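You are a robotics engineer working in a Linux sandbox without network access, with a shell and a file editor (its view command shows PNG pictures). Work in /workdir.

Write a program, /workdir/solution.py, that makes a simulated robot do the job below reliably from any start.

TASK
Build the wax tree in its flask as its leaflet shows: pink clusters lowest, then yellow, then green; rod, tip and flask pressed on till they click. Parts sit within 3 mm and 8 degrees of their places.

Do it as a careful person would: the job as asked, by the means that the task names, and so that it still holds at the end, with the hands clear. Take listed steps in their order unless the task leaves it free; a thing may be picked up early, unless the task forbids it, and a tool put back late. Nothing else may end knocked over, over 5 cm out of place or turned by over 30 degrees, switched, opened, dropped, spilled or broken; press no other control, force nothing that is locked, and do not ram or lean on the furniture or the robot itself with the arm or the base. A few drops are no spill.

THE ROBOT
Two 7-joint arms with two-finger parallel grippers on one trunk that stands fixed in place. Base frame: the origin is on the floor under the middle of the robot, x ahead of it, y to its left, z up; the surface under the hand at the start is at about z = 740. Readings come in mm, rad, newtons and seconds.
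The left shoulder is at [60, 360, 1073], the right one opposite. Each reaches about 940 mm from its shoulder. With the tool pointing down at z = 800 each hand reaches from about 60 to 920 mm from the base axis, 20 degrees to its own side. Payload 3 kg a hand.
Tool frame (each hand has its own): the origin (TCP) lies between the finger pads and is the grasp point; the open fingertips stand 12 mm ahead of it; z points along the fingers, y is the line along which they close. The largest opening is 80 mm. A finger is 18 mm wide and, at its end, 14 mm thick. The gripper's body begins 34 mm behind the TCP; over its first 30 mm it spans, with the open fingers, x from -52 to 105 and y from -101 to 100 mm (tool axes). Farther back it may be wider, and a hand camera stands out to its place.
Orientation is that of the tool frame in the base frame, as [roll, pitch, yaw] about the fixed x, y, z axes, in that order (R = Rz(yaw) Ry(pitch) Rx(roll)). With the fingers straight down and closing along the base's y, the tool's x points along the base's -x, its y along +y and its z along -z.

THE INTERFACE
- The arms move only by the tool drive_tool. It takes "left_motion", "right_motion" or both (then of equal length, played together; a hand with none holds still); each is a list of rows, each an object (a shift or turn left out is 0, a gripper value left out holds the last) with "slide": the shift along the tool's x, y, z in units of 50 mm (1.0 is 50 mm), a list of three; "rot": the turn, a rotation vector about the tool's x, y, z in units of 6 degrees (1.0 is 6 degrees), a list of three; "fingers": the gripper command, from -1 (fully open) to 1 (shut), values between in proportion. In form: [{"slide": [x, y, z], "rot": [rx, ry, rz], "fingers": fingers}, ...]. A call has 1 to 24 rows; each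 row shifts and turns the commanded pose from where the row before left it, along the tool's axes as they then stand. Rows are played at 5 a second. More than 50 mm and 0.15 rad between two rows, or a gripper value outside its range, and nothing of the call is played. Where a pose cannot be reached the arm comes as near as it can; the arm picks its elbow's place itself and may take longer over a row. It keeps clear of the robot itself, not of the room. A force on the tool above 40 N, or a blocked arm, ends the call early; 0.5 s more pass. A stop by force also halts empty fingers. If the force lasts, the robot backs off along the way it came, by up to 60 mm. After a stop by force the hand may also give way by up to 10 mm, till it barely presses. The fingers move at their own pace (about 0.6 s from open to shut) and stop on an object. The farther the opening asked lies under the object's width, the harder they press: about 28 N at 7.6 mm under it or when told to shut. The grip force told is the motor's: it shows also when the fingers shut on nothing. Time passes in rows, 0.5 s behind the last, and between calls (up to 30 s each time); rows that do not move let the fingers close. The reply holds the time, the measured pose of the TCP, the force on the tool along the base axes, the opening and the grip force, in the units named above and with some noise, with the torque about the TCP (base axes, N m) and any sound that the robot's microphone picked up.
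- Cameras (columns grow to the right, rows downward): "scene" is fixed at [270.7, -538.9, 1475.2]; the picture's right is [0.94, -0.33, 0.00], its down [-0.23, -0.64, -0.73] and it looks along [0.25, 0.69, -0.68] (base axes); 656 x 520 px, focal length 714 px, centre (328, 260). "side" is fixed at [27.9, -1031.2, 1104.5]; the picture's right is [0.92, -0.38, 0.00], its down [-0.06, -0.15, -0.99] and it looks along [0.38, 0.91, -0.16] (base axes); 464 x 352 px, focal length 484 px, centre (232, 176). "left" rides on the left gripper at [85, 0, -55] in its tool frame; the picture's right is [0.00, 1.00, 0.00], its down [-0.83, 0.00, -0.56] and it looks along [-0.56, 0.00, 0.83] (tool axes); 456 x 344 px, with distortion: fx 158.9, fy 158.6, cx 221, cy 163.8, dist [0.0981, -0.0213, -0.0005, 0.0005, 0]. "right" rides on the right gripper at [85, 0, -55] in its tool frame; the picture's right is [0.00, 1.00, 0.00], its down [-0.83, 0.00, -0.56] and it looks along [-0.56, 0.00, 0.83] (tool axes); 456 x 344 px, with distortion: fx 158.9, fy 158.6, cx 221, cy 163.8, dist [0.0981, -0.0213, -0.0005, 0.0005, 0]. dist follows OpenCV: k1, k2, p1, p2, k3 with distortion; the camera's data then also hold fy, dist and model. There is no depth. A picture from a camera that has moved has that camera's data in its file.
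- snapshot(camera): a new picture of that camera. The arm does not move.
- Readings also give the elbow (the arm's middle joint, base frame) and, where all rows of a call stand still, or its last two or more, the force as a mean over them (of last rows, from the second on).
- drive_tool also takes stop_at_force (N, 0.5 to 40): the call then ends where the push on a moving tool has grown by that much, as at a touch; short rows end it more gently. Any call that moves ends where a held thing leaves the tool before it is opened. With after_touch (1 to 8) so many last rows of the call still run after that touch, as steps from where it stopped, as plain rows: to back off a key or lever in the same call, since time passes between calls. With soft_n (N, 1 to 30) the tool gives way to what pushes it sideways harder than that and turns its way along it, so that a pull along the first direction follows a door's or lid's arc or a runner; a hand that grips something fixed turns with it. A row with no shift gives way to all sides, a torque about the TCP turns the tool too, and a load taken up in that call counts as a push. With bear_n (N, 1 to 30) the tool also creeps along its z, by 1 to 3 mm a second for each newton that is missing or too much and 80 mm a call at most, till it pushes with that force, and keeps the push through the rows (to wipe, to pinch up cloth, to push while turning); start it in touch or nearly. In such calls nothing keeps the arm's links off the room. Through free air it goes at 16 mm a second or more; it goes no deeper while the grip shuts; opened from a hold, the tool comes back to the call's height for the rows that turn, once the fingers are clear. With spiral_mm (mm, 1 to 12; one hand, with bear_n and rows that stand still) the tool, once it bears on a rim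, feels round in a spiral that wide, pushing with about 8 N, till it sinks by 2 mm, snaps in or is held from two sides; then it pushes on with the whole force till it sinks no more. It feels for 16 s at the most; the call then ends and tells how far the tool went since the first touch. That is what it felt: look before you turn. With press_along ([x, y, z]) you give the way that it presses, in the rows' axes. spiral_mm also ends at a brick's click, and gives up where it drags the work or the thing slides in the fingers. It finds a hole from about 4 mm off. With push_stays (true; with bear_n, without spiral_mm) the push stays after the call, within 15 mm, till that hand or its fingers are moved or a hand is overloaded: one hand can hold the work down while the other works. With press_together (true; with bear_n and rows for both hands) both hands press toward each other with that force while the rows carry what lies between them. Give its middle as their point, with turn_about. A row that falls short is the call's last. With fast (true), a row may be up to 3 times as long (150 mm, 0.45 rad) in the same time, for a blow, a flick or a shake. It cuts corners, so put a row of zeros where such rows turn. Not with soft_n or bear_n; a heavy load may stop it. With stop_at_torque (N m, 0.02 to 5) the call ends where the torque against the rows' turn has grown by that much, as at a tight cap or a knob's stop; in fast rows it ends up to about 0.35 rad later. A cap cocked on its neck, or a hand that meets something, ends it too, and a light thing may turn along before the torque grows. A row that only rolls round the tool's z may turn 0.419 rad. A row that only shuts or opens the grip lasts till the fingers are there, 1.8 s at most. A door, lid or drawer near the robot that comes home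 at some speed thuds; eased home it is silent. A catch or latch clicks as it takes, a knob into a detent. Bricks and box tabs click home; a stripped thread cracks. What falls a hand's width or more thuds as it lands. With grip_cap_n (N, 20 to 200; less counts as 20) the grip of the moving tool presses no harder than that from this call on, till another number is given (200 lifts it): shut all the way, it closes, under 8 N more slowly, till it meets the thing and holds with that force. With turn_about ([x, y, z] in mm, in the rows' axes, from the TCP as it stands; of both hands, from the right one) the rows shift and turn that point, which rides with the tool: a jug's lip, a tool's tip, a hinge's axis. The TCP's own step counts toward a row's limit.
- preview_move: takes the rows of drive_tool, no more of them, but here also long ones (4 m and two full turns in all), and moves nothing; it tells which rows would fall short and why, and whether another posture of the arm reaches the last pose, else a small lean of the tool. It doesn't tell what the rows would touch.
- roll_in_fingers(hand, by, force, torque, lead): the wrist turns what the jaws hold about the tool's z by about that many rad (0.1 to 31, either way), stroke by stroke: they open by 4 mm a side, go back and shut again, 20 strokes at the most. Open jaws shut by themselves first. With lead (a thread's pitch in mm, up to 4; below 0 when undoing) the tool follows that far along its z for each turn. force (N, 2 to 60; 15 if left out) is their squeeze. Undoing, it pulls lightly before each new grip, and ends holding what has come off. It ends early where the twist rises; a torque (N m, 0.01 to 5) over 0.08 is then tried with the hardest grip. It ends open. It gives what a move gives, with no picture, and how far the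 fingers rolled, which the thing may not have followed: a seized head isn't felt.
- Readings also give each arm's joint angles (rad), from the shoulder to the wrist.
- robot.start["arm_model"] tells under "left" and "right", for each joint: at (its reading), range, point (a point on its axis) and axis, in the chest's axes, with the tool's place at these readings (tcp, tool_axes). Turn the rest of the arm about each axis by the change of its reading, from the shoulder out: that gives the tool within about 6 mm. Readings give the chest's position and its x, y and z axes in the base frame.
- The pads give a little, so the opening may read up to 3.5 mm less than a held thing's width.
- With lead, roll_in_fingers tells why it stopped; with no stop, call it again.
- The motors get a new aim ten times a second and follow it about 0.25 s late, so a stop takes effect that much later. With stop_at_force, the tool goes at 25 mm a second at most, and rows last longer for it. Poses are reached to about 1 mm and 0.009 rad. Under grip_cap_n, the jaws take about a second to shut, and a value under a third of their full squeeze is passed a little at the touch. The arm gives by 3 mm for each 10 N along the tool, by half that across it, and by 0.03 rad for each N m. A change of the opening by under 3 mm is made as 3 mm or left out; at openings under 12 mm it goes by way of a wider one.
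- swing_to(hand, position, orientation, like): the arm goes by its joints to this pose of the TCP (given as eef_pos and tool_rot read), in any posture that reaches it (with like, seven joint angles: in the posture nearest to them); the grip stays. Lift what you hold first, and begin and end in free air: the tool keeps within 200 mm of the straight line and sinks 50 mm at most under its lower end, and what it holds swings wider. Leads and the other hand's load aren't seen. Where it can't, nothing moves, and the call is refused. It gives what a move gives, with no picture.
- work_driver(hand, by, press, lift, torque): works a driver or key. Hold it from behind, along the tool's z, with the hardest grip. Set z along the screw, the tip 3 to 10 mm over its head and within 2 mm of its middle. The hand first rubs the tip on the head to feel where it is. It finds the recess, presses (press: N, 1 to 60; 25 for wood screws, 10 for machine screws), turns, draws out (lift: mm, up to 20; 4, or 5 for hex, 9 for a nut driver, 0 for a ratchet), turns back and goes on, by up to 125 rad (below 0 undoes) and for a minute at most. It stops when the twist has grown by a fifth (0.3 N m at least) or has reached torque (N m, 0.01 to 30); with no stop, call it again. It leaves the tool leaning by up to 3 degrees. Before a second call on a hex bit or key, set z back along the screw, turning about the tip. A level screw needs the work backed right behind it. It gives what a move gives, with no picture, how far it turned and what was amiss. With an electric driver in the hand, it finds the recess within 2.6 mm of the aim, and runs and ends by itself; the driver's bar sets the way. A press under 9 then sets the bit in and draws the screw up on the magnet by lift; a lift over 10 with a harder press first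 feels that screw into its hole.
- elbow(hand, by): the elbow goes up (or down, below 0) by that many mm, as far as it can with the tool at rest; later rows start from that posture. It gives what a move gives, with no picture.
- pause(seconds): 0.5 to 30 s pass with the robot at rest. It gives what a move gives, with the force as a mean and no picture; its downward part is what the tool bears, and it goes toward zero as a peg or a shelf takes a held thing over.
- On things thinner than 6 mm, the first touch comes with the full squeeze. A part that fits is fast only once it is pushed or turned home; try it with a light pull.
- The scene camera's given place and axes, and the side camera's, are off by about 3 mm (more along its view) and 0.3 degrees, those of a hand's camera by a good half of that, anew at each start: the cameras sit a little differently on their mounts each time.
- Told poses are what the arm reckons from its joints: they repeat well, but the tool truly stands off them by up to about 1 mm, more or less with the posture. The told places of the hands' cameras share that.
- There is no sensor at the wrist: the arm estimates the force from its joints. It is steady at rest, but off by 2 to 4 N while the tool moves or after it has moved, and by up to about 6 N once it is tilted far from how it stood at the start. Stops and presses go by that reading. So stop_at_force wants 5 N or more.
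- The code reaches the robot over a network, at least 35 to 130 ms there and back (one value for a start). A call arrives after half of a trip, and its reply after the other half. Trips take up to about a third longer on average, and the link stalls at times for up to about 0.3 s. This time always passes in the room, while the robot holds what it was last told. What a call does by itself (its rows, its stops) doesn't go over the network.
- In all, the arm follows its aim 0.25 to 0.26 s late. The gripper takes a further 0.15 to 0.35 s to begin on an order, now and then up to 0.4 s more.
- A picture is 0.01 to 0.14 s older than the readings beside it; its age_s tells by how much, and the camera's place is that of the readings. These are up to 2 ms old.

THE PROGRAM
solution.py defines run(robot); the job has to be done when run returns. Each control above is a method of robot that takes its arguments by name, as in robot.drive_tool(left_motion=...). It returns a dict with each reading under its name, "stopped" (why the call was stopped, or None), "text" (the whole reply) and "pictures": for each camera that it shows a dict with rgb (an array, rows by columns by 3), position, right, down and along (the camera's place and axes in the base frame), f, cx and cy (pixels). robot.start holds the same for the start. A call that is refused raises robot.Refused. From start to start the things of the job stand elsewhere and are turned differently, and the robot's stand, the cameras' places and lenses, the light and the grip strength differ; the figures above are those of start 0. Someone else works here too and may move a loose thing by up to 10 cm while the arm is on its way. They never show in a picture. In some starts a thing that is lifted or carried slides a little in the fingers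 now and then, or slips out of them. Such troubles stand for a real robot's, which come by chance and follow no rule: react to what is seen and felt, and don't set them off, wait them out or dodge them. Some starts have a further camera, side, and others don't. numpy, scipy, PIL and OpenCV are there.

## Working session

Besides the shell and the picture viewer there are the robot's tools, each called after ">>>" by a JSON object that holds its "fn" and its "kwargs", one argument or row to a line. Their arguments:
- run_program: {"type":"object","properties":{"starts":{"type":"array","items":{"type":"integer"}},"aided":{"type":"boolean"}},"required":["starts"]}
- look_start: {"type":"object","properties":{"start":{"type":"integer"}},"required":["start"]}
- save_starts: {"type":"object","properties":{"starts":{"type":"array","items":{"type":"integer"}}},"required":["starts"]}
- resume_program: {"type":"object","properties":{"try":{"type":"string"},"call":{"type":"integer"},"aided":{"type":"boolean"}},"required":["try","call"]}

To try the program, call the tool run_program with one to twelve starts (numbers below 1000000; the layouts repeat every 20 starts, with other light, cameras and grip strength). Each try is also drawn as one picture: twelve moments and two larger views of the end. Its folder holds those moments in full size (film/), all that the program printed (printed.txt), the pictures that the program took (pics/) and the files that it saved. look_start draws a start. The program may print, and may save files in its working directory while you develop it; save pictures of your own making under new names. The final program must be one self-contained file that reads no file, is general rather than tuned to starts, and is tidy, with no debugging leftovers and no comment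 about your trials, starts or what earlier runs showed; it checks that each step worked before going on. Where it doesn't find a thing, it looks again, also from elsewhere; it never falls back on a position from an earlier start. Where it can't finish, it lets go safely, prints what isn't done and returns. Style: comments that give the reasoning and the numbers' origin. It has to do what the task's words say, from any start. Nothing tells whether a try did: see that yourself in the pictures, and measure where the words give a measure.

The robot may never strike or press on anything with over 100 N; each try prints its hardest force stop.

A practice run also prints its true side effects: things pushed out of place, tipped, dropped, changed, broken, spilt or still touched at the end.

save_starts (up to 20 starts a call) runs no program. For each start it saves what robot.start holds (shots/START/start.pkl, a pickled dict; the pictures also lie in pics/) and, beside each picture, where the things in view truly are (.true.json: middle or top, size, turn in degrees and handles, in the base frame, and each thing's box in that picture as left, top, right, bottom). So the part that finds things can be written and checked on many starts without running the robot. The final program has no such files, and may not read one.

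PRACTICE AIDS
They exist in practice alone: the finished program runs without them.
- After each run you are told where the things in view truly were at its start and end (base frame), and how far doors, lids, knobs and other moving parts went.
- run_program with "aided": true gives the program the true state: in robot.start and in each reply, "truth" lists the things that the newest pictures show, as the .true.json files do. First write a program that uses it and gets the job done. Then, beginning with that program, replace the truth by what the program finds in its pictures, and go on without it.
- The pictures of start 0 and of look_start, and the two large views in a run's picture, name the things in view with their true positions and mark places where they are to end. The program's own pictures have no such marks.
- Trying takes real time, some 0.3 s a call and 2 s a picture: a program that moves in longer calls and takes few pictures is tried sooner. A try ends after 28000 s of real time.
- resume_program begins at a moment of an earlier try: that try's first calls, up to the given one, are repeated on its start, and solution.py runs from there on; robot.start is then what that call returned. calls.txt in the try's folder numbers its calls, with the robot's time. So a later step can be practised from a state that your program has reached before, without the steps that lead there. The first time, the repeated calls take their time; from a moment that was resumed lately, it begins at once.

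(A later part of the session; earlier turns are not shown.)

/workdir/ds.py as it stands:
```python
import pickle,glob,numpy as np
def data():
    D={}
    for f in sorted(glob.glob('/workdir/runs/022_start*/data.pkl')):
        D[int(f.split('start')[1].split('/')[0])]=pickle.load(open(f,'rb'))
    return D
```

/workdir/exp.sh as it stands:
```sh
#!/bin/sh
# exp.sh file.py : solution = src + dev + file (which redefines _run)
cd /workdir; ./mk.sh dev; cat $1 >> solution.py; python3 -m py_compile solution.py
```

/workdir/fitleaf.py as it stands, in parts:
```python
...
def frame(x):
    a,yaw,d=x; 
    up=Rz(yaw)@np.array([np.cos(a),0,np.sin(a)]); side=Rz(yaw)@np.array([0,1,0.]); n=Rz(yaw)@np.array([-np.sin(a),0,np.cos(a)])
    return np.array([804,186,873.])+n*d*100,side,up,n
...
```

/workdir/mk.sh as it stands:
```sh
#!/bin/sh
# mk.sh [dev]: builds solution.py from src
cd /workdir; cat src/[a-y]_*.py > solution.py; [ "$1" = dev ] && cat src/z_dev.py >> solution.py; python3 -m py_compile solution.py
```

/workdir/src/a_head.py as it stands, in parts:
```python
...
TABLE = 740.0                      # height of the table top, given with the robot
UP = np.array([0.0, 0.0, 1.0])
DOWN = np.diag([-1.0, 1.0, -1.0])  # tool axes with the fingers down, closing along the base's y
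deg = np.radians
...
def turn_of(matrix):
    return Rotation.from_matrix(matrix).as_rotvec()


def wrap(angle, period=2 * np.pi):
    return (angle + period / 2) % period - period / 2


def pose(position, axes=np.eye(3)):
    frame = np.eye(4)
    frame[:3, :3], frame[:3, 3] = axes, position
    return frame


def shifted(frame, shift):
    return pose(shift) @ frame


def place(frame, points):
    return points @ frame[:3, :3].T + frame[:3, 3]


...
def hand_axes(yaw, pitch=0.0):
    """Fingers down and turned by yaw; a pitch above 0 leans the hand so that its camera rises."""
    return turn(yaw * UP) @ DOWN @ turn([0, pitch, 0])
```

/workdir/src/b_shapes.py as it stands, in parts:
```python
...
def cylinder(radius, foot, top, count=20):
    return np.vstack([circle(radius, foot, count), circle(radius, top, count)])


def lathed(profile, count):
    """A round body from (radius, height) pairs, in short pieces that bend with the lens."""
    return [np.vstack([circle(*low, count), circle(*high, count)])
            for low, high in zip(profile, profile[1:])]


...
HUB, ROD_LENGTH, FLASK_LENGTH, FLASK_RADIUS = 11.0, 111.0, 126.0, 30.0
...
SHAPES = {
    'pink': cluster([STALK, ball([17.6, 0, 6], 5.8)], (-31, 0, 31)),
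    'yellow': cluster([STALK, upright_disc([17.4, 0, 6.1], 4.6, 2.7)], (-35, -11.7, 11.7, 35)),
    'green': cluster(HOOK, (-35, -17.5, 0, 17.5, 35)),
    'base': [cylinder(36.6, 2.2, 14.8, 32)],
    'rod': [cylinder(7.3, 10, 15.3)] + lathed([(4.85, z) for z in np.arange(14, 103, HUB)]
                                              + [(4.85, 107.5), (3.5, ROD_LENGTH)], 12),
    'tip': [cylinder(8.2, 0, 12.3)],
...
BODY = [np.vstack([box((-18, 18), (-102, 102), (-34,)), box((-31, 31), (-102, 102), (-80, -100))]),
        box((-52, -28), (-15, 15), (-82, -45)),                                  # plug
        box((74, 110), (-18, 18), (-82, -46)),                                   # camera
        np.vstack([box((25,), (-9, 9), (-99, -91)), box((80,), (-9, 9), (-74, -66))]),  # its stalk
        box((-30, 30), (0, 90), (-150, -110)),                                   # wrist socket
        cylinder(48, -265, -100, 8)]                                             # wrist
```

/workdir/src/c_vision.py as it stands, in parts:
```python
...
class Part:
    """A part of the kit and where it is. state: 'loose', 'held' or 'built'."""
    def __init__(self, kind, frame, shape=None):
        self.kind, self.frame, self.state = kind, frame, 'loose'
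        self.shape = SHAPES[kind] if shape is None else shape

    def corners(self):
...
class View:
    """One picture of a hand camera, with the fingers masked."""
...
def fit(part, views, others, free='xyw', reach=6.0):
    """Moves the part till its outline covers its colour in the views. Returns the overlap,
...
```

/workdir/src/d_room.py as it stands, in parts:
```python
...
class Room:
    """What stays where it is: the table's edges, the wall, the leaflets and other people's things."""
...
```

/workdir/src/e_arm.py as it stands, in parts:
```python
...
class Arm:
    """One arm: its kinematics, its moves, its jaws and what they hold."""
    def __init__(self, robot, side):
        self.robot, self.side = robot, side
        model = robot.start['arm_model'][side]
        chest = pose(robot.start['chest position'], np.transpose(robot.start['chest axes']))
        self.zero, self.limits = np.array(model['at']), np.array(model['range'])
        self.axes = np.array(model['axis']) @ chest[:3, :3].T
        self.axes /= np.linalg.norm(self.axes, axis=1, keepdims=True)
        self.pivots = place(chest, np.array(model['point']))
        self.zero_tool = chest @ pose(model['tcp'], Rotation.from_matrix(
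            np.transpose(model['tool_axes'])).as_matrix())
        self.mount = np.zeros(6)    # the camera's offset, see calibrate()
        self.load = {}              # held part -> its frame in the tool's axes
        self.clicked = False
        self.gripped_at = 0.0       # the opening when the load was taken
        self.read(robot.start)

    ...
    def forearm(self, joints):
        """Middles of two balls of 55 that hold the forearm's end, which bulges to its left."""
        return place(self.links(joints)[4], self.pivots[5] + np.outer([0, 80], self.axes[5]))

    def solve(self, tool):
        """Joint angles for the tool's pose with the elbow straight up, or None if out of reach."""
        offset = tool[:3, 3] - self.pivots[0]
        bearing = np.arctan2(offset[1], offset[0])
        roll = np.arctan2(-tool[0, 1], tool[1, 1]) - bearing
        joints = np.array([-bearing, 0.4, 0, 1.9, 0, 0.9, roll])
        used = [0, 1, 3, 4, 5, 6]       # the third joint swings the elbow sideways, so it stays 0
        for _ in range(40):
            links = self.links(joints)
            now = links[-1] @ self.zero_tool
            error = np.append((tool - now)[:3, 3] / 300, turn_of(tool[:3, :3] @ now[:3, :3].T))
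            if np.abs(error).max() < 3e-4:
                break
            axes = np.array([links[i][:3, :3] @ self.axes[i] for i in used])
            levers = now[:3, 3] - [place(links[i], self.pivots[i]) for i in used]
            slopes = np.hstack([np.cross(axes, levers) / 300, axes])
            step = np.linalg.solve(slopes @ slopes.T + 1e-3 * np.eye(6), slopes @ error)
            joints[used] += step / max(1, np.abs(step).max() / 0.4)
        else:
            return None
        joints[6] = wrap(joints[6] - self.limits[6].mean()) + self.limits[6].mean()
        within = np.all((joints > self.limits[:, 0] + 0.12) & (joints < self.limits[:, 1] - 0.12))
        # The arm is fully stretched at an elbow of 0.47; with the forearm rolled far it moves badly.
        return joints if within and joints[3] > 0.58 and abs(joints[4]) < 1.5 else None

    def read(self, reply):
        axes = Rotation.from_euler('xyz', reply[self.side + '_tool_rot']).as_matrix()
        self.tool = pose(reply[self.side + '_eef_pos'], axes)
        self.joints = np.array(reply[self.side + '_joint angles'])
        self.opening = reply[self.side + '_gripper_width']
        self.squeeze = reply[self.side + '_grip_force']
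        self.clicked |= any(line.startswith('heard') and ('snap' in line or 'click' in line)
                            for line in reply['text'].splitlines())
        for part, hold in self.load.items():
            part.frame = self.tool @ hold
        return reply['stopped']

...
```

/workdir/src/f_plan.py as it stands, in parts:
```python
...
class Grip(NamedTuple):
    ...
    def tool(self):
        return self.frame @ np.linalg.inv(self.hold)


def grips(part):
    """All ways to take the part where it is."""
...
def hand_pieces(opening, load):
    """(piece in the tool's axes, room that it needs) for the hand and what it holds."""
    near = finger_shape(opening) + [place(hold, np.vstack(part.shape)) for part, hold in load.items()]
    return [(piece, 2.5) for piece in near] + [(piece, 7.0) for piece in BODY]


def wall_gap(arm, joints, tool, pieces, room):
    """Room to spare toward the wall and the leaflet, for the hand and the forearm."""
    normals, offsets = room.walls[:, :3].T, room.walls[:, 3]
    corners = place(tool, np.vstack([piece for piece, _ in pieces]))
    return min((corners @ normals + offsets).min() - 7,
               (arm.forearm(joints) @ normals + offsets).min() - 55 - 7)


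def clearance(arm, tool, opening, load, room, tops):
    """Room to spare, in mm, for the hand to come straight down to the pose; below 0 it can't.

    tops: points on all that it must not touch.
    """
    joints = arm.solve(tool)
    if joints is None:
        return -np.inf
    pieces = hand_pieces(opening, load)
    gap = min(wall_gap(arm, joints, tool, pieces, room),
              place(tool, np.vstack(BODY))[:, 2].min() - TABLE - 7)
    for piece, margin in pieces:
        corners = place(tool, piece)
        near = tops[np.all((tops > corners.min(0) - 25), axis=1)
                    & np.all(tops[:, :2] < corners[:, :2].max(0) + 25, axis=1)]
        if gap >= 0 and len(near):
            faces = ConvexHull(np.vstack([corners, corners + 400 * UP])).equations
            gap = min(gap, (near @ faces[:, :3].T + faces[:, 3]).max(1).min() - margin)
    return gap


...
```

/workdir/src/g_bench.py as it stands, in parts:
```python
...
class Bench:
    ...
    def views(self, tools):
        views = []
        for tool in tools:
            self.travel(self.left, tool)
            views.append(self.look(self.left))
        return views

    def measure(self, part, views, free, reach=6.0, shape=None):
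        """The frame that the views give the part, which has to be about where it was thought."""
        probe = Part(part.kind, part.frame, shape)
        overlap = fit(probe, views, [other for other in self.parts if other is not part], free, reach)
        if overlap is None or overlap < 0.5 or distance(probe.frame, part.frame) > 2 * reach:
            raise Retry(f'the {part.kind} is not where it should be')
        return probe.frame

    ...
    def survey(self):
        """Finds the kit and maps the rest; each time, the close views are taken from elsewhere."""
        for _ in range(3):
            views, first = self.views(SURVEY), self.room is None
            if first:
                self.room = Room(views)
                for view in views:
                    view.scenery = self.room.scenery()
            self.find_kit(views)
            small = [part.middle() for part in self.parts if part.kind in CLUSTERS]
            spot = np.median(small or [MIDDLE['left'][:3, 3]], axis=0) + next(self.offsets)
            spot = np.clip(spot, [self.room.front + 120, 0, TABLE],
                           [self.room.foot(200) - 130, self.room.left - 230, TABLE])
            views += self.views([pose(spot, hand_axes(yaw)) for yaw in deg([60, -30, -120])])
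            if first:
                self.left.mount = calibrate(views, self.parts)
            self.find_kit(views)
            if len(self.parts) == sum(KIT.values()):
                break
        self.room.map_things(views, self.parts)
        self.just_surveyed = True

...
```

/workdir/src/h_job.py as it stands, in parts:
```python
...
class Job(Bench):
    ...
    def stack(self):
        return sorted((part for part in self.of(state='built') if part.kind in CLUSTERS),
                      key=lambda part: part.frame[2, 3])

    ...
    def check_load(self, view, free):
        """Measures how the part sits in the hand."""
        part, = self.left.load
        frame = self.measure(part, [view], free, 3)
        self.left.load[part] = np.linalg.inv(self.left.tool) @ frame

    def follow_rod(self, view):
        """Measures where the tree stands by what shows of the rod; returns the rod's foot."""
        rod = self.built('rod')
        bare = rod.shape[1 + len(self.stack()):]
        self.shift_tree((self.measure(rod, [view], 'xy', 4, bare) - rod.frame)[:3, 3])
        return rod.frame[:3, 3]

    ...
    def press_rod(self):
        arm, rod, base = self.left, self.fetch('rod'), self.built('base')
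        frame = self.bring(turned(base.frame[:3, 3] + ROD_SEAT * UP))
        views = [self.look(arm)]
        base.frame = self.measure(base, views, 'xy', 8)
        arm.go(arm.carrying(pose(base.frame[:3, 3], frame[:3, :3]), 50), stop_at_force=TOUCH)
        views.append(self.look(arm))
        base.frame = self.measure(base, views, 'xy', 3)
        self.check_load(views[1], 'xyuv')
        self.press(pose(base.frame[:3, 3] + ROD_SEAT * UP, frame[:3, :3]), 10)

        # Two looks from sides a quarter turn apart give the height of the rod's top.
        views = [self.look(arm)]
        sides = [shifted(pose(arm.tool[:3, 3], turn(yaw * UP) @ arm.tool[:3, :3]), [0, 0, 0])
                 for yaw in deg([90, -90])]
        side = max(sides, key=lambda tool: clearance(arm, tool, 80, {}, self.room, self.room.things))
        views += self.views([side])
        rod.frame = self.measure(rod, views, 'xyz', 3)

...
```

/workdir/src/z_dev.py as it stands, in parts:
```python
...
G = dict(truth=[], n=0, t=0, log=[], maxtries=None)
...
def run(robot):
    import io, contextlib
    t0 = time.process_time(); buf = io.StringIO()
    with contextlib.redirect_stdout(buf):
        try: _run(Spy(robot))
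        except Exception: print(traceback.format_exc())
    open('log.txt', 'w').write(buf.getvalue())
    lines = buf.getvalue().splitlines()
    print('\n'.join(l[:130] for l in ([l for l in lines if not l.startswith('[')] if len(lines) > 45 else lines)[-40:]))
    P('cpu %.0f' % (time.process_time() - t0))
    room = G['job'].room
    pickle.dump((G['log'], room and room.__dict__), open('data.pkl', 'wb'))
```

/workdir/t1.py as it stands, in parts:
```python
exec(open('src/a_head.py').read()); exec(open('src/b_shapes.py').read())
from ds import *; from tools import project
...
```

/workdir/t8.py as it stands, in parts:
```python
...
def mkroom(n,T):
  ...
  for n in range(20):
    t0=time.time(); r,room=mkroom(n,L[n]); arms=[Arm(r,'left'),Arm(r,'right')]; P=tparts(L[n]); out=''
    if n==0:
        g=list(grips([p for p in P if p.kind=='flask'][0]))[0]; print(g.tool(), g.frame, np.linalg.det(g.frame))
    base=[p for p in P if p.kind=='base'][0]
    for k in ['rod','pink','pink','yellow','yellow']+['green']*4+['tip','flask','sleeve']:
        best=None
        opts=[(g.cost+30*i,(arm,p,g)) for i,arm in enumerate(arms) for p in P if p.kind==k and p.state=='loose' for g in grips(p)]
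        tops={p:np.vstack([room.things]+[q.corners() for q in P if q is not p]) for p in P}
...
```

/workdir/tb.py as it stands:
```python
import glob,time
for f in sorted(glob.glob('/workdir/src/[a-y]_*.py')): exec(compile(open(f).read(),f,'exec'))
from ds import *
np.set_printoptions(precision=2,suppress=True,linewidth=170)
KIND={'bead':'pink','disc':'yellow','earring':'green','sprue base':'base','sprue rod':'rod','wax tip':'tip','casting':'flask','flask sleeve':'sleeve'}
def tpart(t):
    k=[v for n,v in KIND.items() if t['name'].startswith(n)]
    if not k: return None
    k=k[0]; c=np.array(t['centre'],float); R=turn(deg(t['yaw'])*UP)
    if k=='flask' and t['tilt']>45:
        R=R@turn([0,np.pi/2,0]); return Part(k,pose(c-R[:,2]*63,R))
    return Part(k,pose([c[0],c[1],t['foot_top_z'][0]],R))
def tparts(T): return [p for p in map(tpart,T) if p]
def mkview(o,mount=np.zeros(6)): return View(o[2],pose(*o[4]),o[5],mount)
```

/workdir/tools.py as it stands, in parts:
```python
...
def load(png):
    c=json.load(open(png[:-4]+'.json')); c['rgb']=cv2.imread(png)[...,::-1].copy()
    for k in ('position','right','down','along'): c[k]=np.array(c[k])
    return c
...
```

View /workdir/v/a.png

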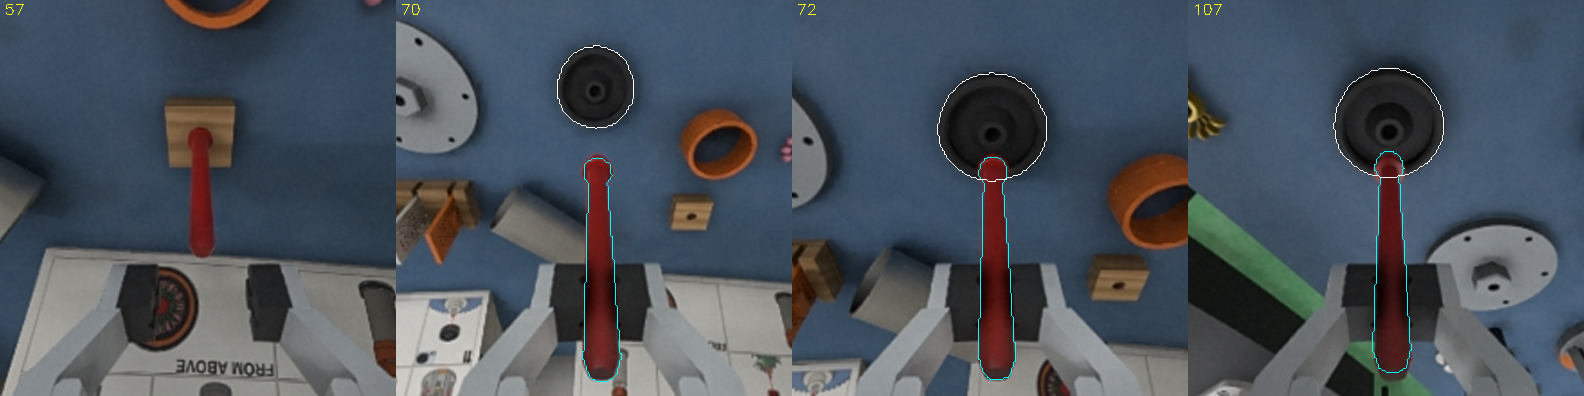

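```bash
cd /workdir && python3 - <<'EOF'
s=open('src/b_shapes.py').read()
s=s.replace("""    'rod': [cylinder(7.3, 10, 15.3)] + lathed([(4.85, z) for z in np.arange(14, 103, HUB)]
                                              + [(4.85, 107.5), (3.5, ROD_LENGTH)], 12),""",
"""    'rod': [cylinder(4.5, 0, 10, 12), cylinder(7.3, 10, 15.3)]      # stub and collar
    + lathed([(4.85, z) for z in [*np.arange(14, 103, HUB), 107.5]] + [(3.5, ROD_LENGTH)], 12),""")
open('src/b_shapes.py','w').write(s)
s=open('src/c_vision.py').read()
s=s.replace("""        self.shape = SHAPES[kind] if shape is None else shape
""","""        self.own_shape = shape

    @property
    def shape(self):
        \"\"\"The pieces that can be seen: a rod that stands has its stub in a hole.\"\"\"
        stands = self.kind == 'rod' and self.state != 'held' and self.frame[2, 2] > 0.7
        return self.own_shape or SHAPES[self.kind][stands:]
""".replace("[stands:]","[int(stands):]"))
open('src/c_vision.py','w').write(s)
s=open('src/g_bench.py').read()
s=s.replace("probe = Part(part.kind, part.frame, shape)","probe = Part(part.kind, part.frame, shape or part.shape)")
open('src/g_bench.py','w').write(s)
s=open('src/h_job.py').read()
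s=s.replace("bare = rod.shape[1 + len(self.stack()):]","bare = rod.shape[1 + len(self.stack()):]")
open('src/h_job.py','w').write(s)
EOF
cat > t11.py <<'EOF'
exec(open('tb.py').read())
log,room=pickle.load(open('runs/029_start2/data.pkl','rb'))
for n in (70,72):
    e=[e for e in log if e[0]==n][0]; v=View(e[2],e[3],e[4],e[5]); f=[f for k,f,s in e[6] if k=='rod'][0]
    for free in ('xy','xyuv','xyz','xyzuv','uv'):
        p=Part('rod',f,SHAPES['rod']); o=fit(p,[v],[],free,3); print(n,free,round(o,3),(p.frame-f)[:3,3],np.degrees(turn_of(p.frame[:3,:3]@f[:3,:3].T)))
EOF
python3 t11.py
```

```text
70 xy 0.968 [-2.06 -0.37  0.  ] [0. 0. 0.]
70 xyuv 0.977 [-0.09 -0.21  0.03] [ 0.15 -1.99  0.  ]
70 xyz 0.977 [ 0.37 -0.33 -1.68] [0. 0. 0.]
70 xyzuv 0.976 [-0.22 -0.2   0.16] [ 0.16 -2.07  0.  ]
70 uv 0.958 [2.02 0.28 0.04] [ 0.29 -2.09  0.  ]
72 xy 0.964 [-2.15 -0.05  0.  ] [0. 0. 0.]
72 xyuv 0.965 [-1.77  0.14  0.  ] [ 0.16 -0.36  0.  ]
72 xyz 0.965 [-1.73 -0.06 -0.3 ] [0. 0. 0.]
72 xyzuv 0.965 [-1.61  0.08 -0.61] [ 0.12  0.32 -0.  ]
72 uv 0.957 [0.29 0.17 0.  ] [ 0.17 -0.3   0.  ]
```

```bash
cd /workdir && python3 - <<'EOF'
s=open('src/h_job.py').read()
s=s.replace("        self.check_load(views[1], 'xyuv')\n","        self.measure(rod, views[:1], 'z', 3)\n")
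open('src/h_job.py','w').write(s)
EOF
./mk.sh dev
```

```text
(no output)
```

>>> {"fn": "run_program", "kwargs": {
  "starts": [3],
  "aided": true
}}

```text
start 3: the program ran to its end; ended at 313 s after 214 calls; force stops 0; side effects: wax rod is still touched; picture: runs/030_start3/film.png
truly, at the start (base frame, mm): sprue base middle [386.0, 56.0, 748.0], turned 145.0 degrees; bead cluster middle [423.0, 467.0, 746.0], turned -52.0 degrees; bead cluster middle [369.0, 273.0, 746.0], turned 162.0 degrees; disc cluster middle [445.0, 153.0, 746.0], turned 41.0 degrees; disc cluster middle [605.0, 54.0, 746.0], turned -107.0 degrees; earring cluster middle [593.0, 365.0, 746.0], turned 178.0 degrees; earring cluster middle [539.0, 210.0, 746.0], turned 20.0 degrees; earring cluster middle [601.0, 442.0, 746.0], turned -137.0 degrees; earring cluster middle [660.0, 300.0, 746.0], turned 134.0 degrees; flask sleeve middle [497.0, 23.0, 757.0], turned -8.0 degrees; sprue rod middle [605.0, 120.0, 805.0], turned -90.0 degrees; wax tip middle [546.0, 136.0, 747.0], turned -83.0 degrees; casting flask middle [659.0, -57.0, 770.0], turned 26.0 degrees; hatch panel middle [590.0, -163.0, 786.0], turned 180.0 degrees; barrel panel middle [590.0, -205.0, 786.0], turned 0.0 degrees; barrel panel middle [590.0, -243.0, 786.0], turned 0.0 degrees
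truly, at the end (base frame, mm): sprue base middle [386.0, 56.0, 748.0], turned 145.0 degrees; bead cluster middle [423.0, 467.0, 746.0], turned -52.0 degrees; bead cluster middle [369.0, 273.0, 746.0], turned 162.0 degrees; disc cluster middle [445.0, 153.0, 746.0], turned 41.0 degrees; disc cluster middle [605.0, 54.0, 746.0], turned -107.0 degrees; earring cluster middle [593.0, 365.0, 746.0], turned 178.0 degrees; earring cluster middle [539.0, 210.0, 746.0], turned 20.0 degrees; earring cluster middle [601.0, 442.0, 746.0], turned -137.0 degrees; earring cluster middle [660.0, 300.0, 746.0], turned 134.0 degrees; flask sleeve middle [497.0, 23.0, 757.0], turned -8.0 degrees; sprue rod middle [387.0, 58.0, 847.0], turned 150.0 degrees; wax tip middle [546.0, 136.0, 747.0], turned -83.0 degrees; casting flask middle [659.0, -57.0, 770.0], turned 26.0 degrees; end plate middle [458.0, -180.0, 753.0], turned -90.0 degrees; hatch panel middle [590.0, -163.0, 786.0], turned 180.0 degrees; barrel panel middle [590.0, -205.0, 786.0], turned 0.0 degrees
0.5 0. ] rot [0. 0. 0.] err 0.8 0.6 0.0 yaw 0.0 tilt 0
[48 71s]   meas base built xy ov 0.99 d [ 0.1 -0.1  0. ] rot [0. 0. 0.] err 0.9 0.5 0.0 yaw 0.0 tilt 0
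[48 71s]   meas rod held z ov 0.00 d [  0.   0. -34.] rot [0. 0. 0.] err 2.0 -0.7 -35.9 yaw 0.0 tilt 0
rod: the rod is not where it should be
[76 108s] SURVEY 13 missing [] left 630.0 ceil 887.0 917.0
[79 114s]   meas base built xy ov 0.99 d [0.3 0.2 0. ] rot [0. 0. 0.] err 1.2 0.7 0.0 yaw 0.0 tilt 0
[81 119s]   meas base built xy ov 0.98 d [-0.4 -0.7  0. ] rot [0. 0. 0.] err 0.7 0.0 0.0 yaw 0.0 tilt 0
[81 119s]   meas rod held z ov 0.35 d [ 0.   0.  42.1] rot [0. 0. 0.] err -0.8 -0.6 40.3 yaw 0.0 tilt 0
rod: the rod is not where it should be
[109 158s] SURVEY 13 missing [] left 630.0 ceil 887.0 893.0
[112 164s]   meas base built xy ov 0.99 d [0.2 0.5 0. ] rot [0. 0. 0.] err 0.9 0.5 0.0 yaw 0.0 tilt 0
[114 170s]   meas base built xy ov 0.98 d [-0.1 -0.5  0. ] rot [0. 0. 0.] err 0.8 0.0 0.0 yaw 0.0 tilt 0
[114 170s]   meas rod held z ov 0.39 d [ 0.   0.  42.9] rot [0. 0. 0.] err -0.3 -0.6 41.9 yaw 0.0 tilt 0
rod: the rod is not where it should be
[142 204s] SURVEY 13 missing [] left 630.0 ceil 887.0 893.0
[145 210s]   meas base built xy ov 0.99 d [0.2 0.6 0. ] rot [0. 0. 0.] err 1.0 0.7 0.0 yaw 0.0 tilt 0
[147 216s]   meas base built xy ov 0.98 d [-0.4 -0.5  0. ] rot [0. 0. 0.] err 0.6 0.2 0.0 yaw 0.0 tilt 0
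[147 216s]   meas rod held z ov 0.34 d [ 0.   0.  40.5] rot [0. 0. 0.] err -0.7 -0.9 39.2 yaw 0.0 tilt 0
rod: the rod is not where it should be
[175 252s] SURVEY 13 missing [] left 630.0 ceil 876.0 893.0
[178 259s]   meas base built xy ov 0.99 d [0.  0.4 0. ] rot [0. 0. 0.] err 0.7 0.6 0.0 yaw 0.0 tilt 0
[180 264s]   meas base built xy ov 0.98 d [ 0.  -0.6  0. ] rot [0. 0. 0.] err 0.7 0.0 0.0 yaw 0.0 tilt 0
[180 264s]   meas rod held z ov 0.51 d [ 0.   0.  41.4] rot [0. 0. 0.] err -1.1 -1.0 39.6 yaw 0.0 tilt 0
rod: the rod is not where it should be
[208 300s] SURVEY 13 missing [] left 630.0 ceil 887.0 893.0
[212 307s]   meas base built xy ov 0.99 d [0.3 0.5 0. ] rot [0. 0. 0.] err 1.0 0.5 0.0 yaw 0.0 tilt 0
[214 313s]   meas base built xy ov 0.98 d [-0.4 -0.3  0. ] rot [0. 0. 0.] err 0.5 0.2 0.0 yaw 0.0 tilt 0
[214 313s]   meas rod held z ov 0.35 d [ 0.   0.  43.1] rot [0. 0. 0.] err -0.6 -1.5 41.8 yaw 0.0 tilt 0
rod: the rod is not where it should be
Not done: rod, cluster 1 (pink), cluster 2 (pink), cluster 3 (yellow), cluster 4 (yellow), cluster 5 (green), cluster 6 (green), c
[214 313s] cpu 35
```

```bash
cd /workdir && sed -i "s/self.measure(rod, views\[:1\], 'z', 3)/self.measure(rod, views[1:], 'z', 3)/" src/h_job.py && python3 - <<'EOF'
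s=open('src/z_dev.py').read()
s=s.replace("([l for l in lines if not l.startswith('[')] if len(lines) > 45 else lines)[-40:]","(lines[-40:] if G.get('all') else [l for l in lines if not l.startswith('[')][-8:])")
open('src/z_dev.py','w').write(s)
EOF
sed -i 's/cat $1 >> solution.py/echo "G[\\"all\\"] = True" >> solution.py; cat $1 >> solution.py/' exp.sh; cat exp.sh; ./mk.sh dev
```

```text
#!/bin/sh
# exp.sh file.py : solution = src + dev + file (which redefines _run)
cd /workdir; ./mk.sh dev; echo "G[\"all\"] = True" >> solution.py; cat $1 >> solution.py; python3 -m py_compile solution.py
```

>>> {"fn": "run_program", "kwargs": {
  "starts": [3],
  "aided": true
}}

```text
start 3: the program ran to its end; ended at 300 s after 201 calls; force stops 0; side effects: none; picture: runs/031_start3/film.png
truly, at the start (base frame, mm): sprue base middle [386.0, 56.0, 748.0], turned 145.0 degrees; bead cluster middle [423.0, 467.0, 746.0], turned -52.0 degrees; bead cluster middle [369.0, 273.0, 746.0], turned 162.0 degrees; disc cluster middle [445.0, 153.0, 746.0], turned 41.0 degrees; disc cluster middle [605.0, 54.0, 746.0], turned -107.0 degrees; earring cluster middle [593.0, 365.0, 746.0], turned 178.0 degrees; earring cluster middle [539.0, 210.0, 746.0], turned 20.0 degrees; earring cluster middle [601.0, 442.0, 746.0], turned -137.0 degrees; earring cluster middle [660.0, 300.0, 746.0], turned 134.0 degrees; flask sleeve middle [497.0, 23.0, 757.0], turned -8.0 degrees; sprue rod middle [605.0, 120.0, 805.0], turned -90.0 degrees; wax tip middle [546.0, 136.0, 747.0], turned -83.0 degrees; casting flask middle [659.0, -57.0, 770.0], turned 26.0 degrees; hatch panel middle [590.0, -163.0, 786.0], turned 180.0 degrees; barrel panel middle [590.0, -205.0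, 786.0], turned 0.0 degrees; barrel panel middle [590.0, -243.0, 786.0], turned 0.0 degrees
truly, at the end (base frame, mm): sprue base middle [385.0, 57.0, 748.0], turned 145.0 degrees; bead cluster middle [348.0, 522.0, 746.0], turned -68.0 degrees; bead cluster middle [369.0, 273.0, 746.0], turned 162.0 degrees; disc cluster middle [445.0, 153.0, 746.0], turned 41.0 degrees; disc cluster middle [605.0, 54.0, 746.0], turned -107.0 degrees; earring cluster middle [593.0, 365.0, 746.0], turned 178.0 degrees; earring cluster middle [539.0, 210.0, 746.0], turned 20.0 degrees; earring cluster middle [601.0, 442.0, 746.0], turned -137.0 degrees; earring cluster middle [660.0, 300.0, 746.0], turned 134.0 degrees; flask sleeve middle [497.0, 23.0, 757.0], turned -8.0 degrees; sprue rod middle [385.0, 57.0, 802.0], turned -90.0 degrees; wax tip middle [546.0, 136.0, 747.0], turned -83.0 degrees; casting flask middle [659.0, -57.0, 770.0], turned 26.0 degrees; wax tree leaflet middle [831.0, 273.0, 873.0], turned -95.0 degrees; bearing bush middle [358.0, -325.0, 748.0], turned -90.0 degrees; contact ring middle [415.0, -354.0, 746.0], turned -90.0 degrees
cluster 1 (pink): the pink is not where it should be
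cluster 1 (pink): the left hand cannot get over its aim
cluster 1 (pink): the left hand cannot get over its aim
cluster 1 (pink): the left hand cannot get over its aim
cluster 1 (pink): the left hand cannot get over its aim
cluster 1 (pink): the left hand cannot get over its aim
Not done: cluster 1 (pink), cluster 2 (pink), cluster 3 (yellow), cluster 4 (yellow), cluster 5 (green), cluster 6 (green), cluste
[201 300s] cpu 37
```

```bash
cd /workdir && grep -v SURVEY runs/031_start3/log.txt | head -24 | cut -c1-200
```

```text
[29 38s] PICK left rod [605.4 119.8 810.5] cost 0 w 10.0 z [0.0, 0.0, -1.0]
[34 51s]   meas rod loose xy ov 0.97 d [1.1 0.2 0. ] rot [0. 0. 0.] err 1.5 -0.0 0.0 yaw 0.0 tilt 0
[36 54s]   meas rod loose xyz ov 0.97 d [ 0.2  0.1 -1. ] rot [0. 0. 0.] err 1.7 0.1 -1.0 yaw 0.0 tilt 0
[44 66s]   holds 9.9 44.8
[47 68s]   meas base built xy ov 0.99 d [0.  0.2 0. ] rot [0. 0. 0.] err 0.8 0.3 0.0 yaw 0.0 tilt 0
[49 74s]   meas base built xy ov 0.98 d [0.2 0.1 0. ] rot [0. 0. 0.] err 1.0 0.4 0.0 yaw 0.0 tilt 0
[49 74s]   meas rod held z ov 0.95 d [ 0.   0.  -0.8] rot [0. 0. 0.] err 1.3 0.1 -1.5 yaw 0.0 tilt 0
[51 79s] STOP drive_tool stopped in row 10 (left hand): the force on the tool changed by as much as was asked; the commanded pose now l [386.2, 56.1, 839.3] [0.1, 0.5, -0.1]
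[52 81s] STOP drive_tool stopped in row 6 (left hand): the force on the tool changed by as much as was asked; the commanded pose now li [386.5, 56.3, 838.1] [-0.1, 0.4, 1.7]
[52 81s] heard: snap
[52 81s] RELEASE rod built tcp [386.5  56.3 838.1] grip 9.9 44.9
[59 89s]   meas rod built xyz ov 0.86 d [-1.7  0.5 -0.7] rot [0. 0. 0.] err 0.3 -0.0 -0.7 yaw 0.0 tilt 0
[59 89s] PICK left pink [423.4 466.8 745.7] cost 0 w 46.2 z [0.0, 0.0, -1.0]
[63 95s]   meas pink loose xyw ov 0.90 d [-0.3  0.2  0. ] rot [ 0.   0.  -0.8] err 0.0 -0.0 0.0 yaw -0.3 tilt 0
[65 102s]   meas pink loose xywz ov 0.11 d [-19.7 -16.4 -25. ] rot [ 0.   0.  -0.2] err 55.4 -71.5 -25.0 yaw 15.5 tilt 0
cluster 1 (pink): the pink is not where it should be
[93 144s] PICK left pink [370.  273.2 745.7] cost 0 w 46.2 z [0.0, 0.0, -1.0]
cluster 1 (pink): the left hand cannot get over its aim
[120 182s] PICK left pink [348.7 521.8 745.7] cost 0 w 46.2 z [0.0, 0.0, -1.0]
cluster 1 (pink): the left hand cannot get over its aim
[147 221s] PICK left pink [369.9 273.1 745.7] cost 0 w 46.2 z [0.0, 0.0, -1.0]
cluster 1 (pink): the left hand cannot get over its aim
[174 261s] PICK left pink [348.6 521.6 745.7] cost 0 w 46.2 z [0.0, 0.0, -1.0]
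cluster 1 (pink): the left hand cannot get over its aim
```

```bash
cd /workdir && cat > t12.py <<'EOF'
exec(open('t8.py').read().split("if __name__")[0])
L=pickle.load(open('layouts.pkl','rb'))
r,room=mkroom(3,L[3]); a=Arm(r,'left'); print(a.limits.round(2).tolist()); print(a.pivots.round(0).tolist())
for z in (755,810,863,920,1000,1050):
    print(z,[ (rr, None if a.solve(pose([60+rr,360,z],DOWN)) is None else a.solve(pose([60+rr,360,z],DOWN))[[1,3,5]].round(2).tolist()) for rr in (280,300,320,340)])
print(sorted([(round(np.hypot(t['centre'][0]-60,t['centre'][1]-360)),n,t['name'][:6]) for n in range(20) for t in L[n] if tpart(t)])[:22])
print(sorted([(round([u for u in L[n] if u['name']=='sprue rod'][0]['centre'][1]+512-t['centre'][1]),n,t['name'][:6]) for n in range(20) for t in L[n] if tpart(t)])[:12])
EOF
python3 t12.py
```

```text
[[-2.86, 2.86], [-1.73, 1.73], [-2.86, 2.86], [0.1, 3.04], [-2.86, 2.86], [-0.58, 3.12], [-3.65, 2.08]]
[[60.0, 360.0, 1073.0], [60.0, 360.0, 1073.0], [5.0, 360.0, 1384.0], [86.0, 358.0, 1399.0], [458.0, 349.0, 1271.0], [458.0, 349.0, 1271.0], [546.0, 347.0, 1164.0]]
755 [(280, None), (300, None), (320, [0.3, 2.9, -0.06]), (340, [0.32, 2.84, -0.02])]
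810 [(280, None), (300, None), (320, None), (340, [0.08, 2.9, 0.17])]
863 [(280, None), (300, None), (320, None), (340, [-0.15, 2.92, 0.37])]
920 [(280, None), (300, None), (320, None), (340, [-0.36, 2.9, 0.6])]
1000 [(280, None), (300, None), (320, [-0.64, 2.87, 0.92]), (340, [-0.56, 2.81, 0.89])]
1050 [(280, [-0.89, 2.87, 1.15]), (300, [-0.8, 2.83, 1.11]), (320, [-0.72, 2.78, 1.08]), (340, [-0.64, 2.73, 1.05])]
[(248, 18, 'bead c'), (250, 11, 'earrin'), (259, 8, 'bead c'), (275, 17, 'wax ti'), (279, 10, 'earrin'), (289, 5, 'flask '), (294, 18, 'bead c'), (300, 11, 'bead c'), (309, 0, 'earrin'), (309, 18, 'earrin'), (313, 17, 'bead c'), (321, 3, 'bead c'), (324, 11, 'bead c'), (333, 10, 'wax ti'), (338, 4, 'disc c'), (350, 8, 'earrin'), (350, 15, 'disc c'), (352, 11, 'earrin'), (367, 12, 'earrin'), (371, 17, 'sprue '), (373, 18, 'wax ti'), (375, 11, 'earrin')]
[(73, 18, 'disc c'), (87, 13, 'bead c'), (116, 4, 'bead c'), (116, 5, 'bead c'), (126, 2, 'bead c'), (127, 15, 'earrin'), (131, 8, 'disc c'), (135, 19, 'sprue '), (138, 9, 'sprue '), (143, 15, 'wax ti'), (144, 1, 'disc c'), (148, 0, 'bead c')]
```

```bash
cd /workdir && python3 - <<'EOF'
s=open('src/e_arm.py').read()
a=s.index('    def solve'); b=s.index('    def read')
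s=s[:a]+'''    def reach(self, tool, joints, fixed=None):
        """Moves all joints but the fixed one as little as may be till the tool has that pose.
        Returns them, or None where the pose is out of reach."""
        joints = joints.copy()
        for _ in range(40):
            links = np.array(self.links(joints))
            now = links[-1] @ self.zero_tool
            error = np.append((tool - now)[:3, 3] / 300, turn_of(tool[:3, :3] @ now[:3, :3].T))
            if np.abs(error).max() < 3e-4:
                within = np.all((joints > self.limits[:, 0] + 0.1) & (joints < self.limits[:, 1] - 0.1))
                # The arm is stretched at an elbow of 0.47; with the forearm rolled far it moves badly.
                return joints if within and joints[3] > 0.58 and abs(joints[4]) < 1.5 else None
            axes = np.einsum('ijk,ik->ij', links[:, :3, :3], self.axes)
            levers = now[:3, 3] - np.einsum('ijk,ik->ij', links[:, :3, :3], self.pivots) - links[:, :3, 3]
            slopes = np.hstack([np.cross(axes, levers) / 300, axes]) * (np.arange(7) != fixed)[:, None]
            step = np.linalg.solve(slopes @ slopes.T + 1e-3 * np.eye(7), slopes @ error)
            joints += step / max(1, np.abs(step).max() / 0.4)
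        return None

    def solve(self, tool):
        """Joint angles for the tool's pose with the elbow straight up, or None if out of reach."""
        offset = tool[:3, 3] - self.pivots[0]
        bearing = np.arctan2(offset[1], offset[0])
        middle = self.limits[6].mean()
        roll = wrap(np.arctan2(-tool[0, 1], tool[1, 1]) - bearing - middle) + middle
        joints = self.reach(tool, np.array([-bearing, 0.4, 0, 1.9, 0, 0.9, roll]), fixed=2)
        lack = 0 if joints is None else self.forearm(joints)[:, 1].max() + 80 - self.wall
        if lack > 0:
            # Near the wall the elbow swings inward, which turns the bulge back by 110 mm a rad.
            swung = joints + np.array([1.0, 0.2, -1.0, 0, 0, 0, -min(lack / 110, 0.6)])
            swung = self.reach(tool, swung, fixed=6)
            joints = joints if swung is None else swung
        return joints

'''+s[b:]
s=s.replace("        self.load = {} ","        self.wall = np.inf          # y of the wall on the left\n        self.load = {} ")
open('src/e_arm.py','w').write(s)
s=open('src/f_plan.py').read()
a=s.index('    joints = arm.solve(tool)'); b=s.index('    for piece, margin in pieces')
s=s[:a]+'''    pieces = hand_pieces(opening, load)
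    gap = place(tool, np.vstack(BODY))[:, 2].min() - TABLE - 7
    joints = None
    for height in np.linspace(max(TABLE + 190 - tool[2, 3], 80), 0, 4):     # the way down
        step = shifted(tool, height * UP)
        joints = arm.solve(step) if joints is None else arm.reach(step, joints)
        if joints is None:
            return -np.inf
        gap = min(gap, wall_gap(arm, joints, step, pieces, room))
'''+s[b:]
open('src/f_plan.py','w').write(s)
s=open('src/g_bench.py').read()
s=s.replace("                self.room = Room(views)\n","                self.room = Room(views)\n                self.left.wall = self.room.walls[0, 3]\n")
open('src/g_bench.py','w').write(s)
t=open('t8.py').read()
t=t.replace("P=tparts(L[n]); out=''","P=tparts(L[n]); out=''; arms[0].wall=room.walls[0,3]").replace("g.cost+30*i","g.cost+40*i")
a=t.index("    if n==0:"); b=t.index("    base=[p for")
t=t[:a]+t[b:]
open('t8.py','w').write(t)
EOF
cat > t12.py <<'EOF'
exec(open('t8.py').read().split("if __name__")[0])
L=pickle.load(open('layouts.pkl','rb'))
r,room=mkroom(18,L[18]); a=Arm(r,'left'); a.wall=room.walls[0,3]; print(a.wall)
for x in (350,430,530,650,750):
  for y in (490,520,540):
    t=pose([x,y,930],hand_axes(deg(-90))); q=a.solve(t)
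    if q is None: print(x,y,None); continue
    q2=q
    for z in (870,810,755):
        q2=a.reach(pose([x,y,z],hand_axes(deg(-90))),q2) if q2 is not None else None
    f=lambda q:(q.round(2).tolist(), round(a.wall-55-a.forearm(q)[:,1].max()), place(a.links(q)[2],a.pivots[3]).round().tolist())
    print(x,y,*f(q), None if q2 is None else f(q2)[1:])
EOF
python3 t12.py
```

```text
597.0
350 490 None
350 520 [-0.98, -0.47, 0.56, 2.9, 0.39, 0.69, -2.35] 27 [51.0, 267.0, 1386.0] (-73, [193.0, 483.0, 1345.0])
350 540 [-1.27, -0.51, 0.82, 2.86, 0.57, 0.73, -2.53] 28 [86.0, 240.0, 1376.0] (-96, [174.0, 508.0, 1341.0])
430 490 [-0.9, -0.26, 0.6, 2.73, 0.24, 0.64, -2.09] 25 [87.0, 319.0, 1396.0] (-45, [217.0, 480.0, 1333.0])
430 520 [1.69, 0.37, -2.04, 2.67, 0.52, 0.71, -2.36] 28 [123.0, 271.0, 1381.0] (69, [271.0, 338.0, 1321.0])
430 540 [1.45, 0.51, -1.84, 2.63, 0.71, 0.8, -2.54] 29 [155.0, 236.0, 1360.0] (61, [282.0, 319.0, 1309.0])
530 490 [1.11, 0.22, -1.37, 2.42, 0.34, 0.71, -2.08] 25 [170.0, 319.0, 1378.0] (73, [297.0, 294.0, 1288.0])
530 520 [1.09, 0.46, -1.42, 2.36, 0.65, 0.82, -2.36] 28 [202.0, 262.0, 1350.0] (59, [308.0, 274.0, 1268.0])
530 540 [1.07, 0.68, -1.47, 2.31, 0.87, 0.96, -2.54] 29 [232.0, 219.0, 1313.0] (51, [317.0, 242.0, 1236.0])
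650 490 [0.54, 0.47, -0.81, 1.98, 0.45, 0.87, -2.08] 25 [258.0, 311.0, 1328.0] (45, [336.0, 306.0, 1240.0])
650 520 [0.77, 0.78, -1.19, 1.92, 0.84, 1.06, -2.36] 28 [288.0, 245.0, 1276.0] (41, [345.0, 253.0, 1191.0])
650 540 [0.79, 0.96, -1.32, 1.87, 1.02, 1.2, -2.47] 21 [307.0, 224.0, 1238.0] (30, [350.0, 235.0, 1156.0])
750 490 [0.41, 0.79, -0.78, 1.52, 0.6, 1.09, -2.08] 25 [326.0, 307.0, 1255.0] (32, [369.0, 311.0, 1168.0])
750 520 [0.63, 1.35, -1.49, 1.43, 1.34, 1.52, -2.35] 27 [359.0, 243.0, 1136.0] None
750 540 [-0.26, 0.65, 0.0, 1.49, -0.0, 1.0, -1.83] -53 [309.0, 425.0, 1274.0] (-53, [355.0, 437.0, 1190.0])
```

```bash
cd /workdir && python3 t8.py | cut -c1-170 | sed 's/np.float64//g'
```

```text
0  rd:0/99 pk:0/25 pk:3/9 yw:0/23 yw:0/18 gn:0/22 gn:0/13 gn:0/42 gn:22/40 tp:0/10 fk:33/10 se:0/25 0.4
1  rd:0/99 pk:0/19 pk:3/14 yw:0/20 yw:0/10 gn:0/42 gn:0/42 gn:0/42 gn:2/13 tp:0/44 fk:37/7 se:0/61 0.5
2  rd:0/97 pk:0/18 pk:0/8 yw:0/24 yw:0/26 gn:0/42 gn:0/42 gn:0/42 gn:0/42 tp:0/44 fk:33/19 se:0/61 0.3
3  rd:0/97 pk:0/42 pk:23/24 yw:2/26 yw:6/4 gn:0/42 gn:0/42 gn:0/42 gn:0/22 tp:0/10 fk:37/3 se:0/22 0.6
4  rd:0/97 pk:0/13 pk:3/42 yw:0/42 yw:2/13 gn:0/42 gn:0/42 gn:0/17 gn:0/42 tp:0/44 fk:31/13 se:0/61 0.3
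5  rd:0/99 pk:0/11 pk:3/35 yw:0/19 yw:0/34 gn:0/17 gn:0/42 gn:2/42 gn:4/13 tp:0/7 fk:31/22 se:23/55 0.5
6  rd:0/97 pk:0/15 pk:0/25 yw:0/42 yw:0/8 gn:0/42 gn:0/27 gn:0/42 gn:4/2 tp:0/44 fk:37/7 se:0/15 0.5
    tip [631.    68.   746.15] -11.0 [((-0.1), 'l', 26), ((-0.4), 'r', 40), ((-0.4), 'l', 0), ((-0.4), 'l', 0), ((-1.0),
7  rd:0/70 pk:0/42 pk:3/8 yw:0/42 yw:2/1 gn:0/42 gn:0/10 gn:2/11 gn:24/23 tp:NONE fk:29/8 se:0/18 9.9
8  rd:0/97 pk:0/17 pk:26/25 yw:0/17 yw:0/10 gn:0/42 gn:0/42 gn:4/11 gn:24/12 tp:0/10 fk:29/19 se:0/61 0.6
    tip [656.    13.   746.15] -133.0 [((-1.3), 'l', 26), ((-1.4), 'r', 63), ((-1.4), 'l', 23), ((-1.6), 'l', 26), ((-1.
9  rd:0/98 pk:0/19 pk:3/9 yw:0/42 yw:0/42 gn:0/42 gn:0/30 gn:0/42 gn:4/21 tp:NONE fk:31/17 se:0/43 8.8
10  rd:0/97 pk:0/20 pk:3/18 yw:0/42 yw:2/17 gn:0/42 gn:0/42 gn:0/4 gn:24/35 tp:23/38 fk:31/12 se:0/12 0.4
    tip [554.   205.   746.15] -162.0 [((-7.0), 'l', 26), ((-7.4), 'r', 40), ((-7.4), 'l', 0), ((-7.9), 'l', 23), ((-8.5
11  rd:0/99 pk:23/22 pk:23/10 yw:2/1 yw:28/7 gn:0/42 gn:0/42 gn:4/13 gn:26/25 tp:NONE fk:40/8 se:0/32 6.1
12  rd:0/97 pk:0/14 pk:3/15 yw:0/42 yw:0/26 gn:0/25 gn:0/42 gn:0/42 gn:0/42 tp:0/27 fk:33/41 se:0/61 0.3
13  rd:0/99 pk:3/18 pk:26/1 yw:0/10 yw:22/5 gn:0/12 gn:0/42 gn:0/42 gn:23/18 tp:0/18 fk:37/25 se:0/11 1.1
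14  rd:0/98 pk:0/42 pk:0/9 yw:0/28 yw:0/8 gn:0/21 gn:0/10 gn:0/24 gn:4/13 tp:0/14 fk:40/7 se:0/61 0.5
15  rd:0/97 pk:0/42 pk:0/42 yw:0/42 yw:2/17 gn:0/32 gn:0/17 gn:4/16 gn:0/5 tp:0/22 fk:40/6 se:0/61 0.5
16  rd:0/99 pk:0/42 pk:3/32 yw:0/42 yw:0/17 gn:0/18 gn:0/42 gn:0/29 gn:4/0 tp:0/10 fk:40/0 se:0/14 0.6
17  rd:0/97 pk:0/24 pk:22/40 yw:0/16 yw:0/9 gn:0/42 gn:0/14 gn:0/42 gn:4/12 tp:23/29 fk:33/6 se:0/61 0.5
    flask [640.  18. 770.] -54.0 [((-12.5), 'r', 80), ((-12.5), 'l', 40), ((-18.6), 'r', 78), ((-26.6), 'r', 77), ((-26.
18  rd:0/97 pk:24/35 pk:26/25 yw:0/42 yw:2/20 gn:0/42 gn:0/42 gn:0/9 gn:23/24 tp:0/44 fk:NONE se:0/11 3.6
19  rd:0/92 pk:0/40 pk:0/7 yw:0/31 yw:0/21 gn:0/10 gn:0/42 gn:0/42 gn:0/42 tp:0/10 fk:33/6 se:0/61 0.4
```

```bash
cd /workdir && cat > t10.py <<'EOF'
exec(open('t8.py').read().split("if __name__")[0])
L=pickle.load(open('layouts.pkl','rb')); n=18
r,room=mkroom(n,L[n]); a=Arm(r,'left'); a.wall=room.walls[0,3]; P=tparts(L[n]); p=[p for p in P if p.kind=='flask'][0]
print([q.middle() for q in P if q.kind in('rod','base')])
for g in list(grips(p))[:30]:
    t=g.tool(); q=a.solve(shifted(t,160*UP)); q0=a.solve(t); qs=q
    for h in (107,53,0): qs=qs if qs is None else a.reach(shifted(t,h*UP),qs)
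    if t[0,2]>0: print(t[:3,2].round(2),*[x if x is None else x[1:6].round(2) for x in (q,qs,q0)],round(clearance(a,t,80,{},room,room.things),1))
EOF
python3 t10.py
```

```text
[array([312. , -61. , 748.5]), array([555. ,  70. , 810.5])]
[ 0.03  0.54 -0.84] [ 0.98  0.    0.91 -0.45  1.61] [ 1.24 -0.    0.85 -0.45  1.43] [ 1.24  0.    0.85 -0.46  1.43] -12.5
[ 0.42 -0.57 -0.71] None None None -inf
[ 0.34 -0.46 -0.82] None None None -inf
[ 0.25 -0.34 -0.91] None None None -inf
[ 0.3  -0.66 -0.69] None None None -inf
[ 0.2  -0.56 -0.8 ] None None None -inf
[ 0.1  -0.45 -0.89] None None None -inf
[ 0.53 -0.49 -0.69] None None None -inf
[ 0.47 -0.36 -0.8 ] None None [ 0.76  0.    2.17 -0.35 -0.44] -inf
[ 0.4  -0.23 -0.89] None None None -inf
[ 0.2  -0.73 -0.66] None None None -inf
[ 0.09 -0.64 -0.76] None None None -inf
[ 0.63 -0.42 -0.66] None None None -inf
[ 0.59 -0.28 -0.76] None None None -inf
[ 0.52 -0.14 -0.84] [ 0.32  0.    2.2  -0.97  0.1 ] None None -inf
```

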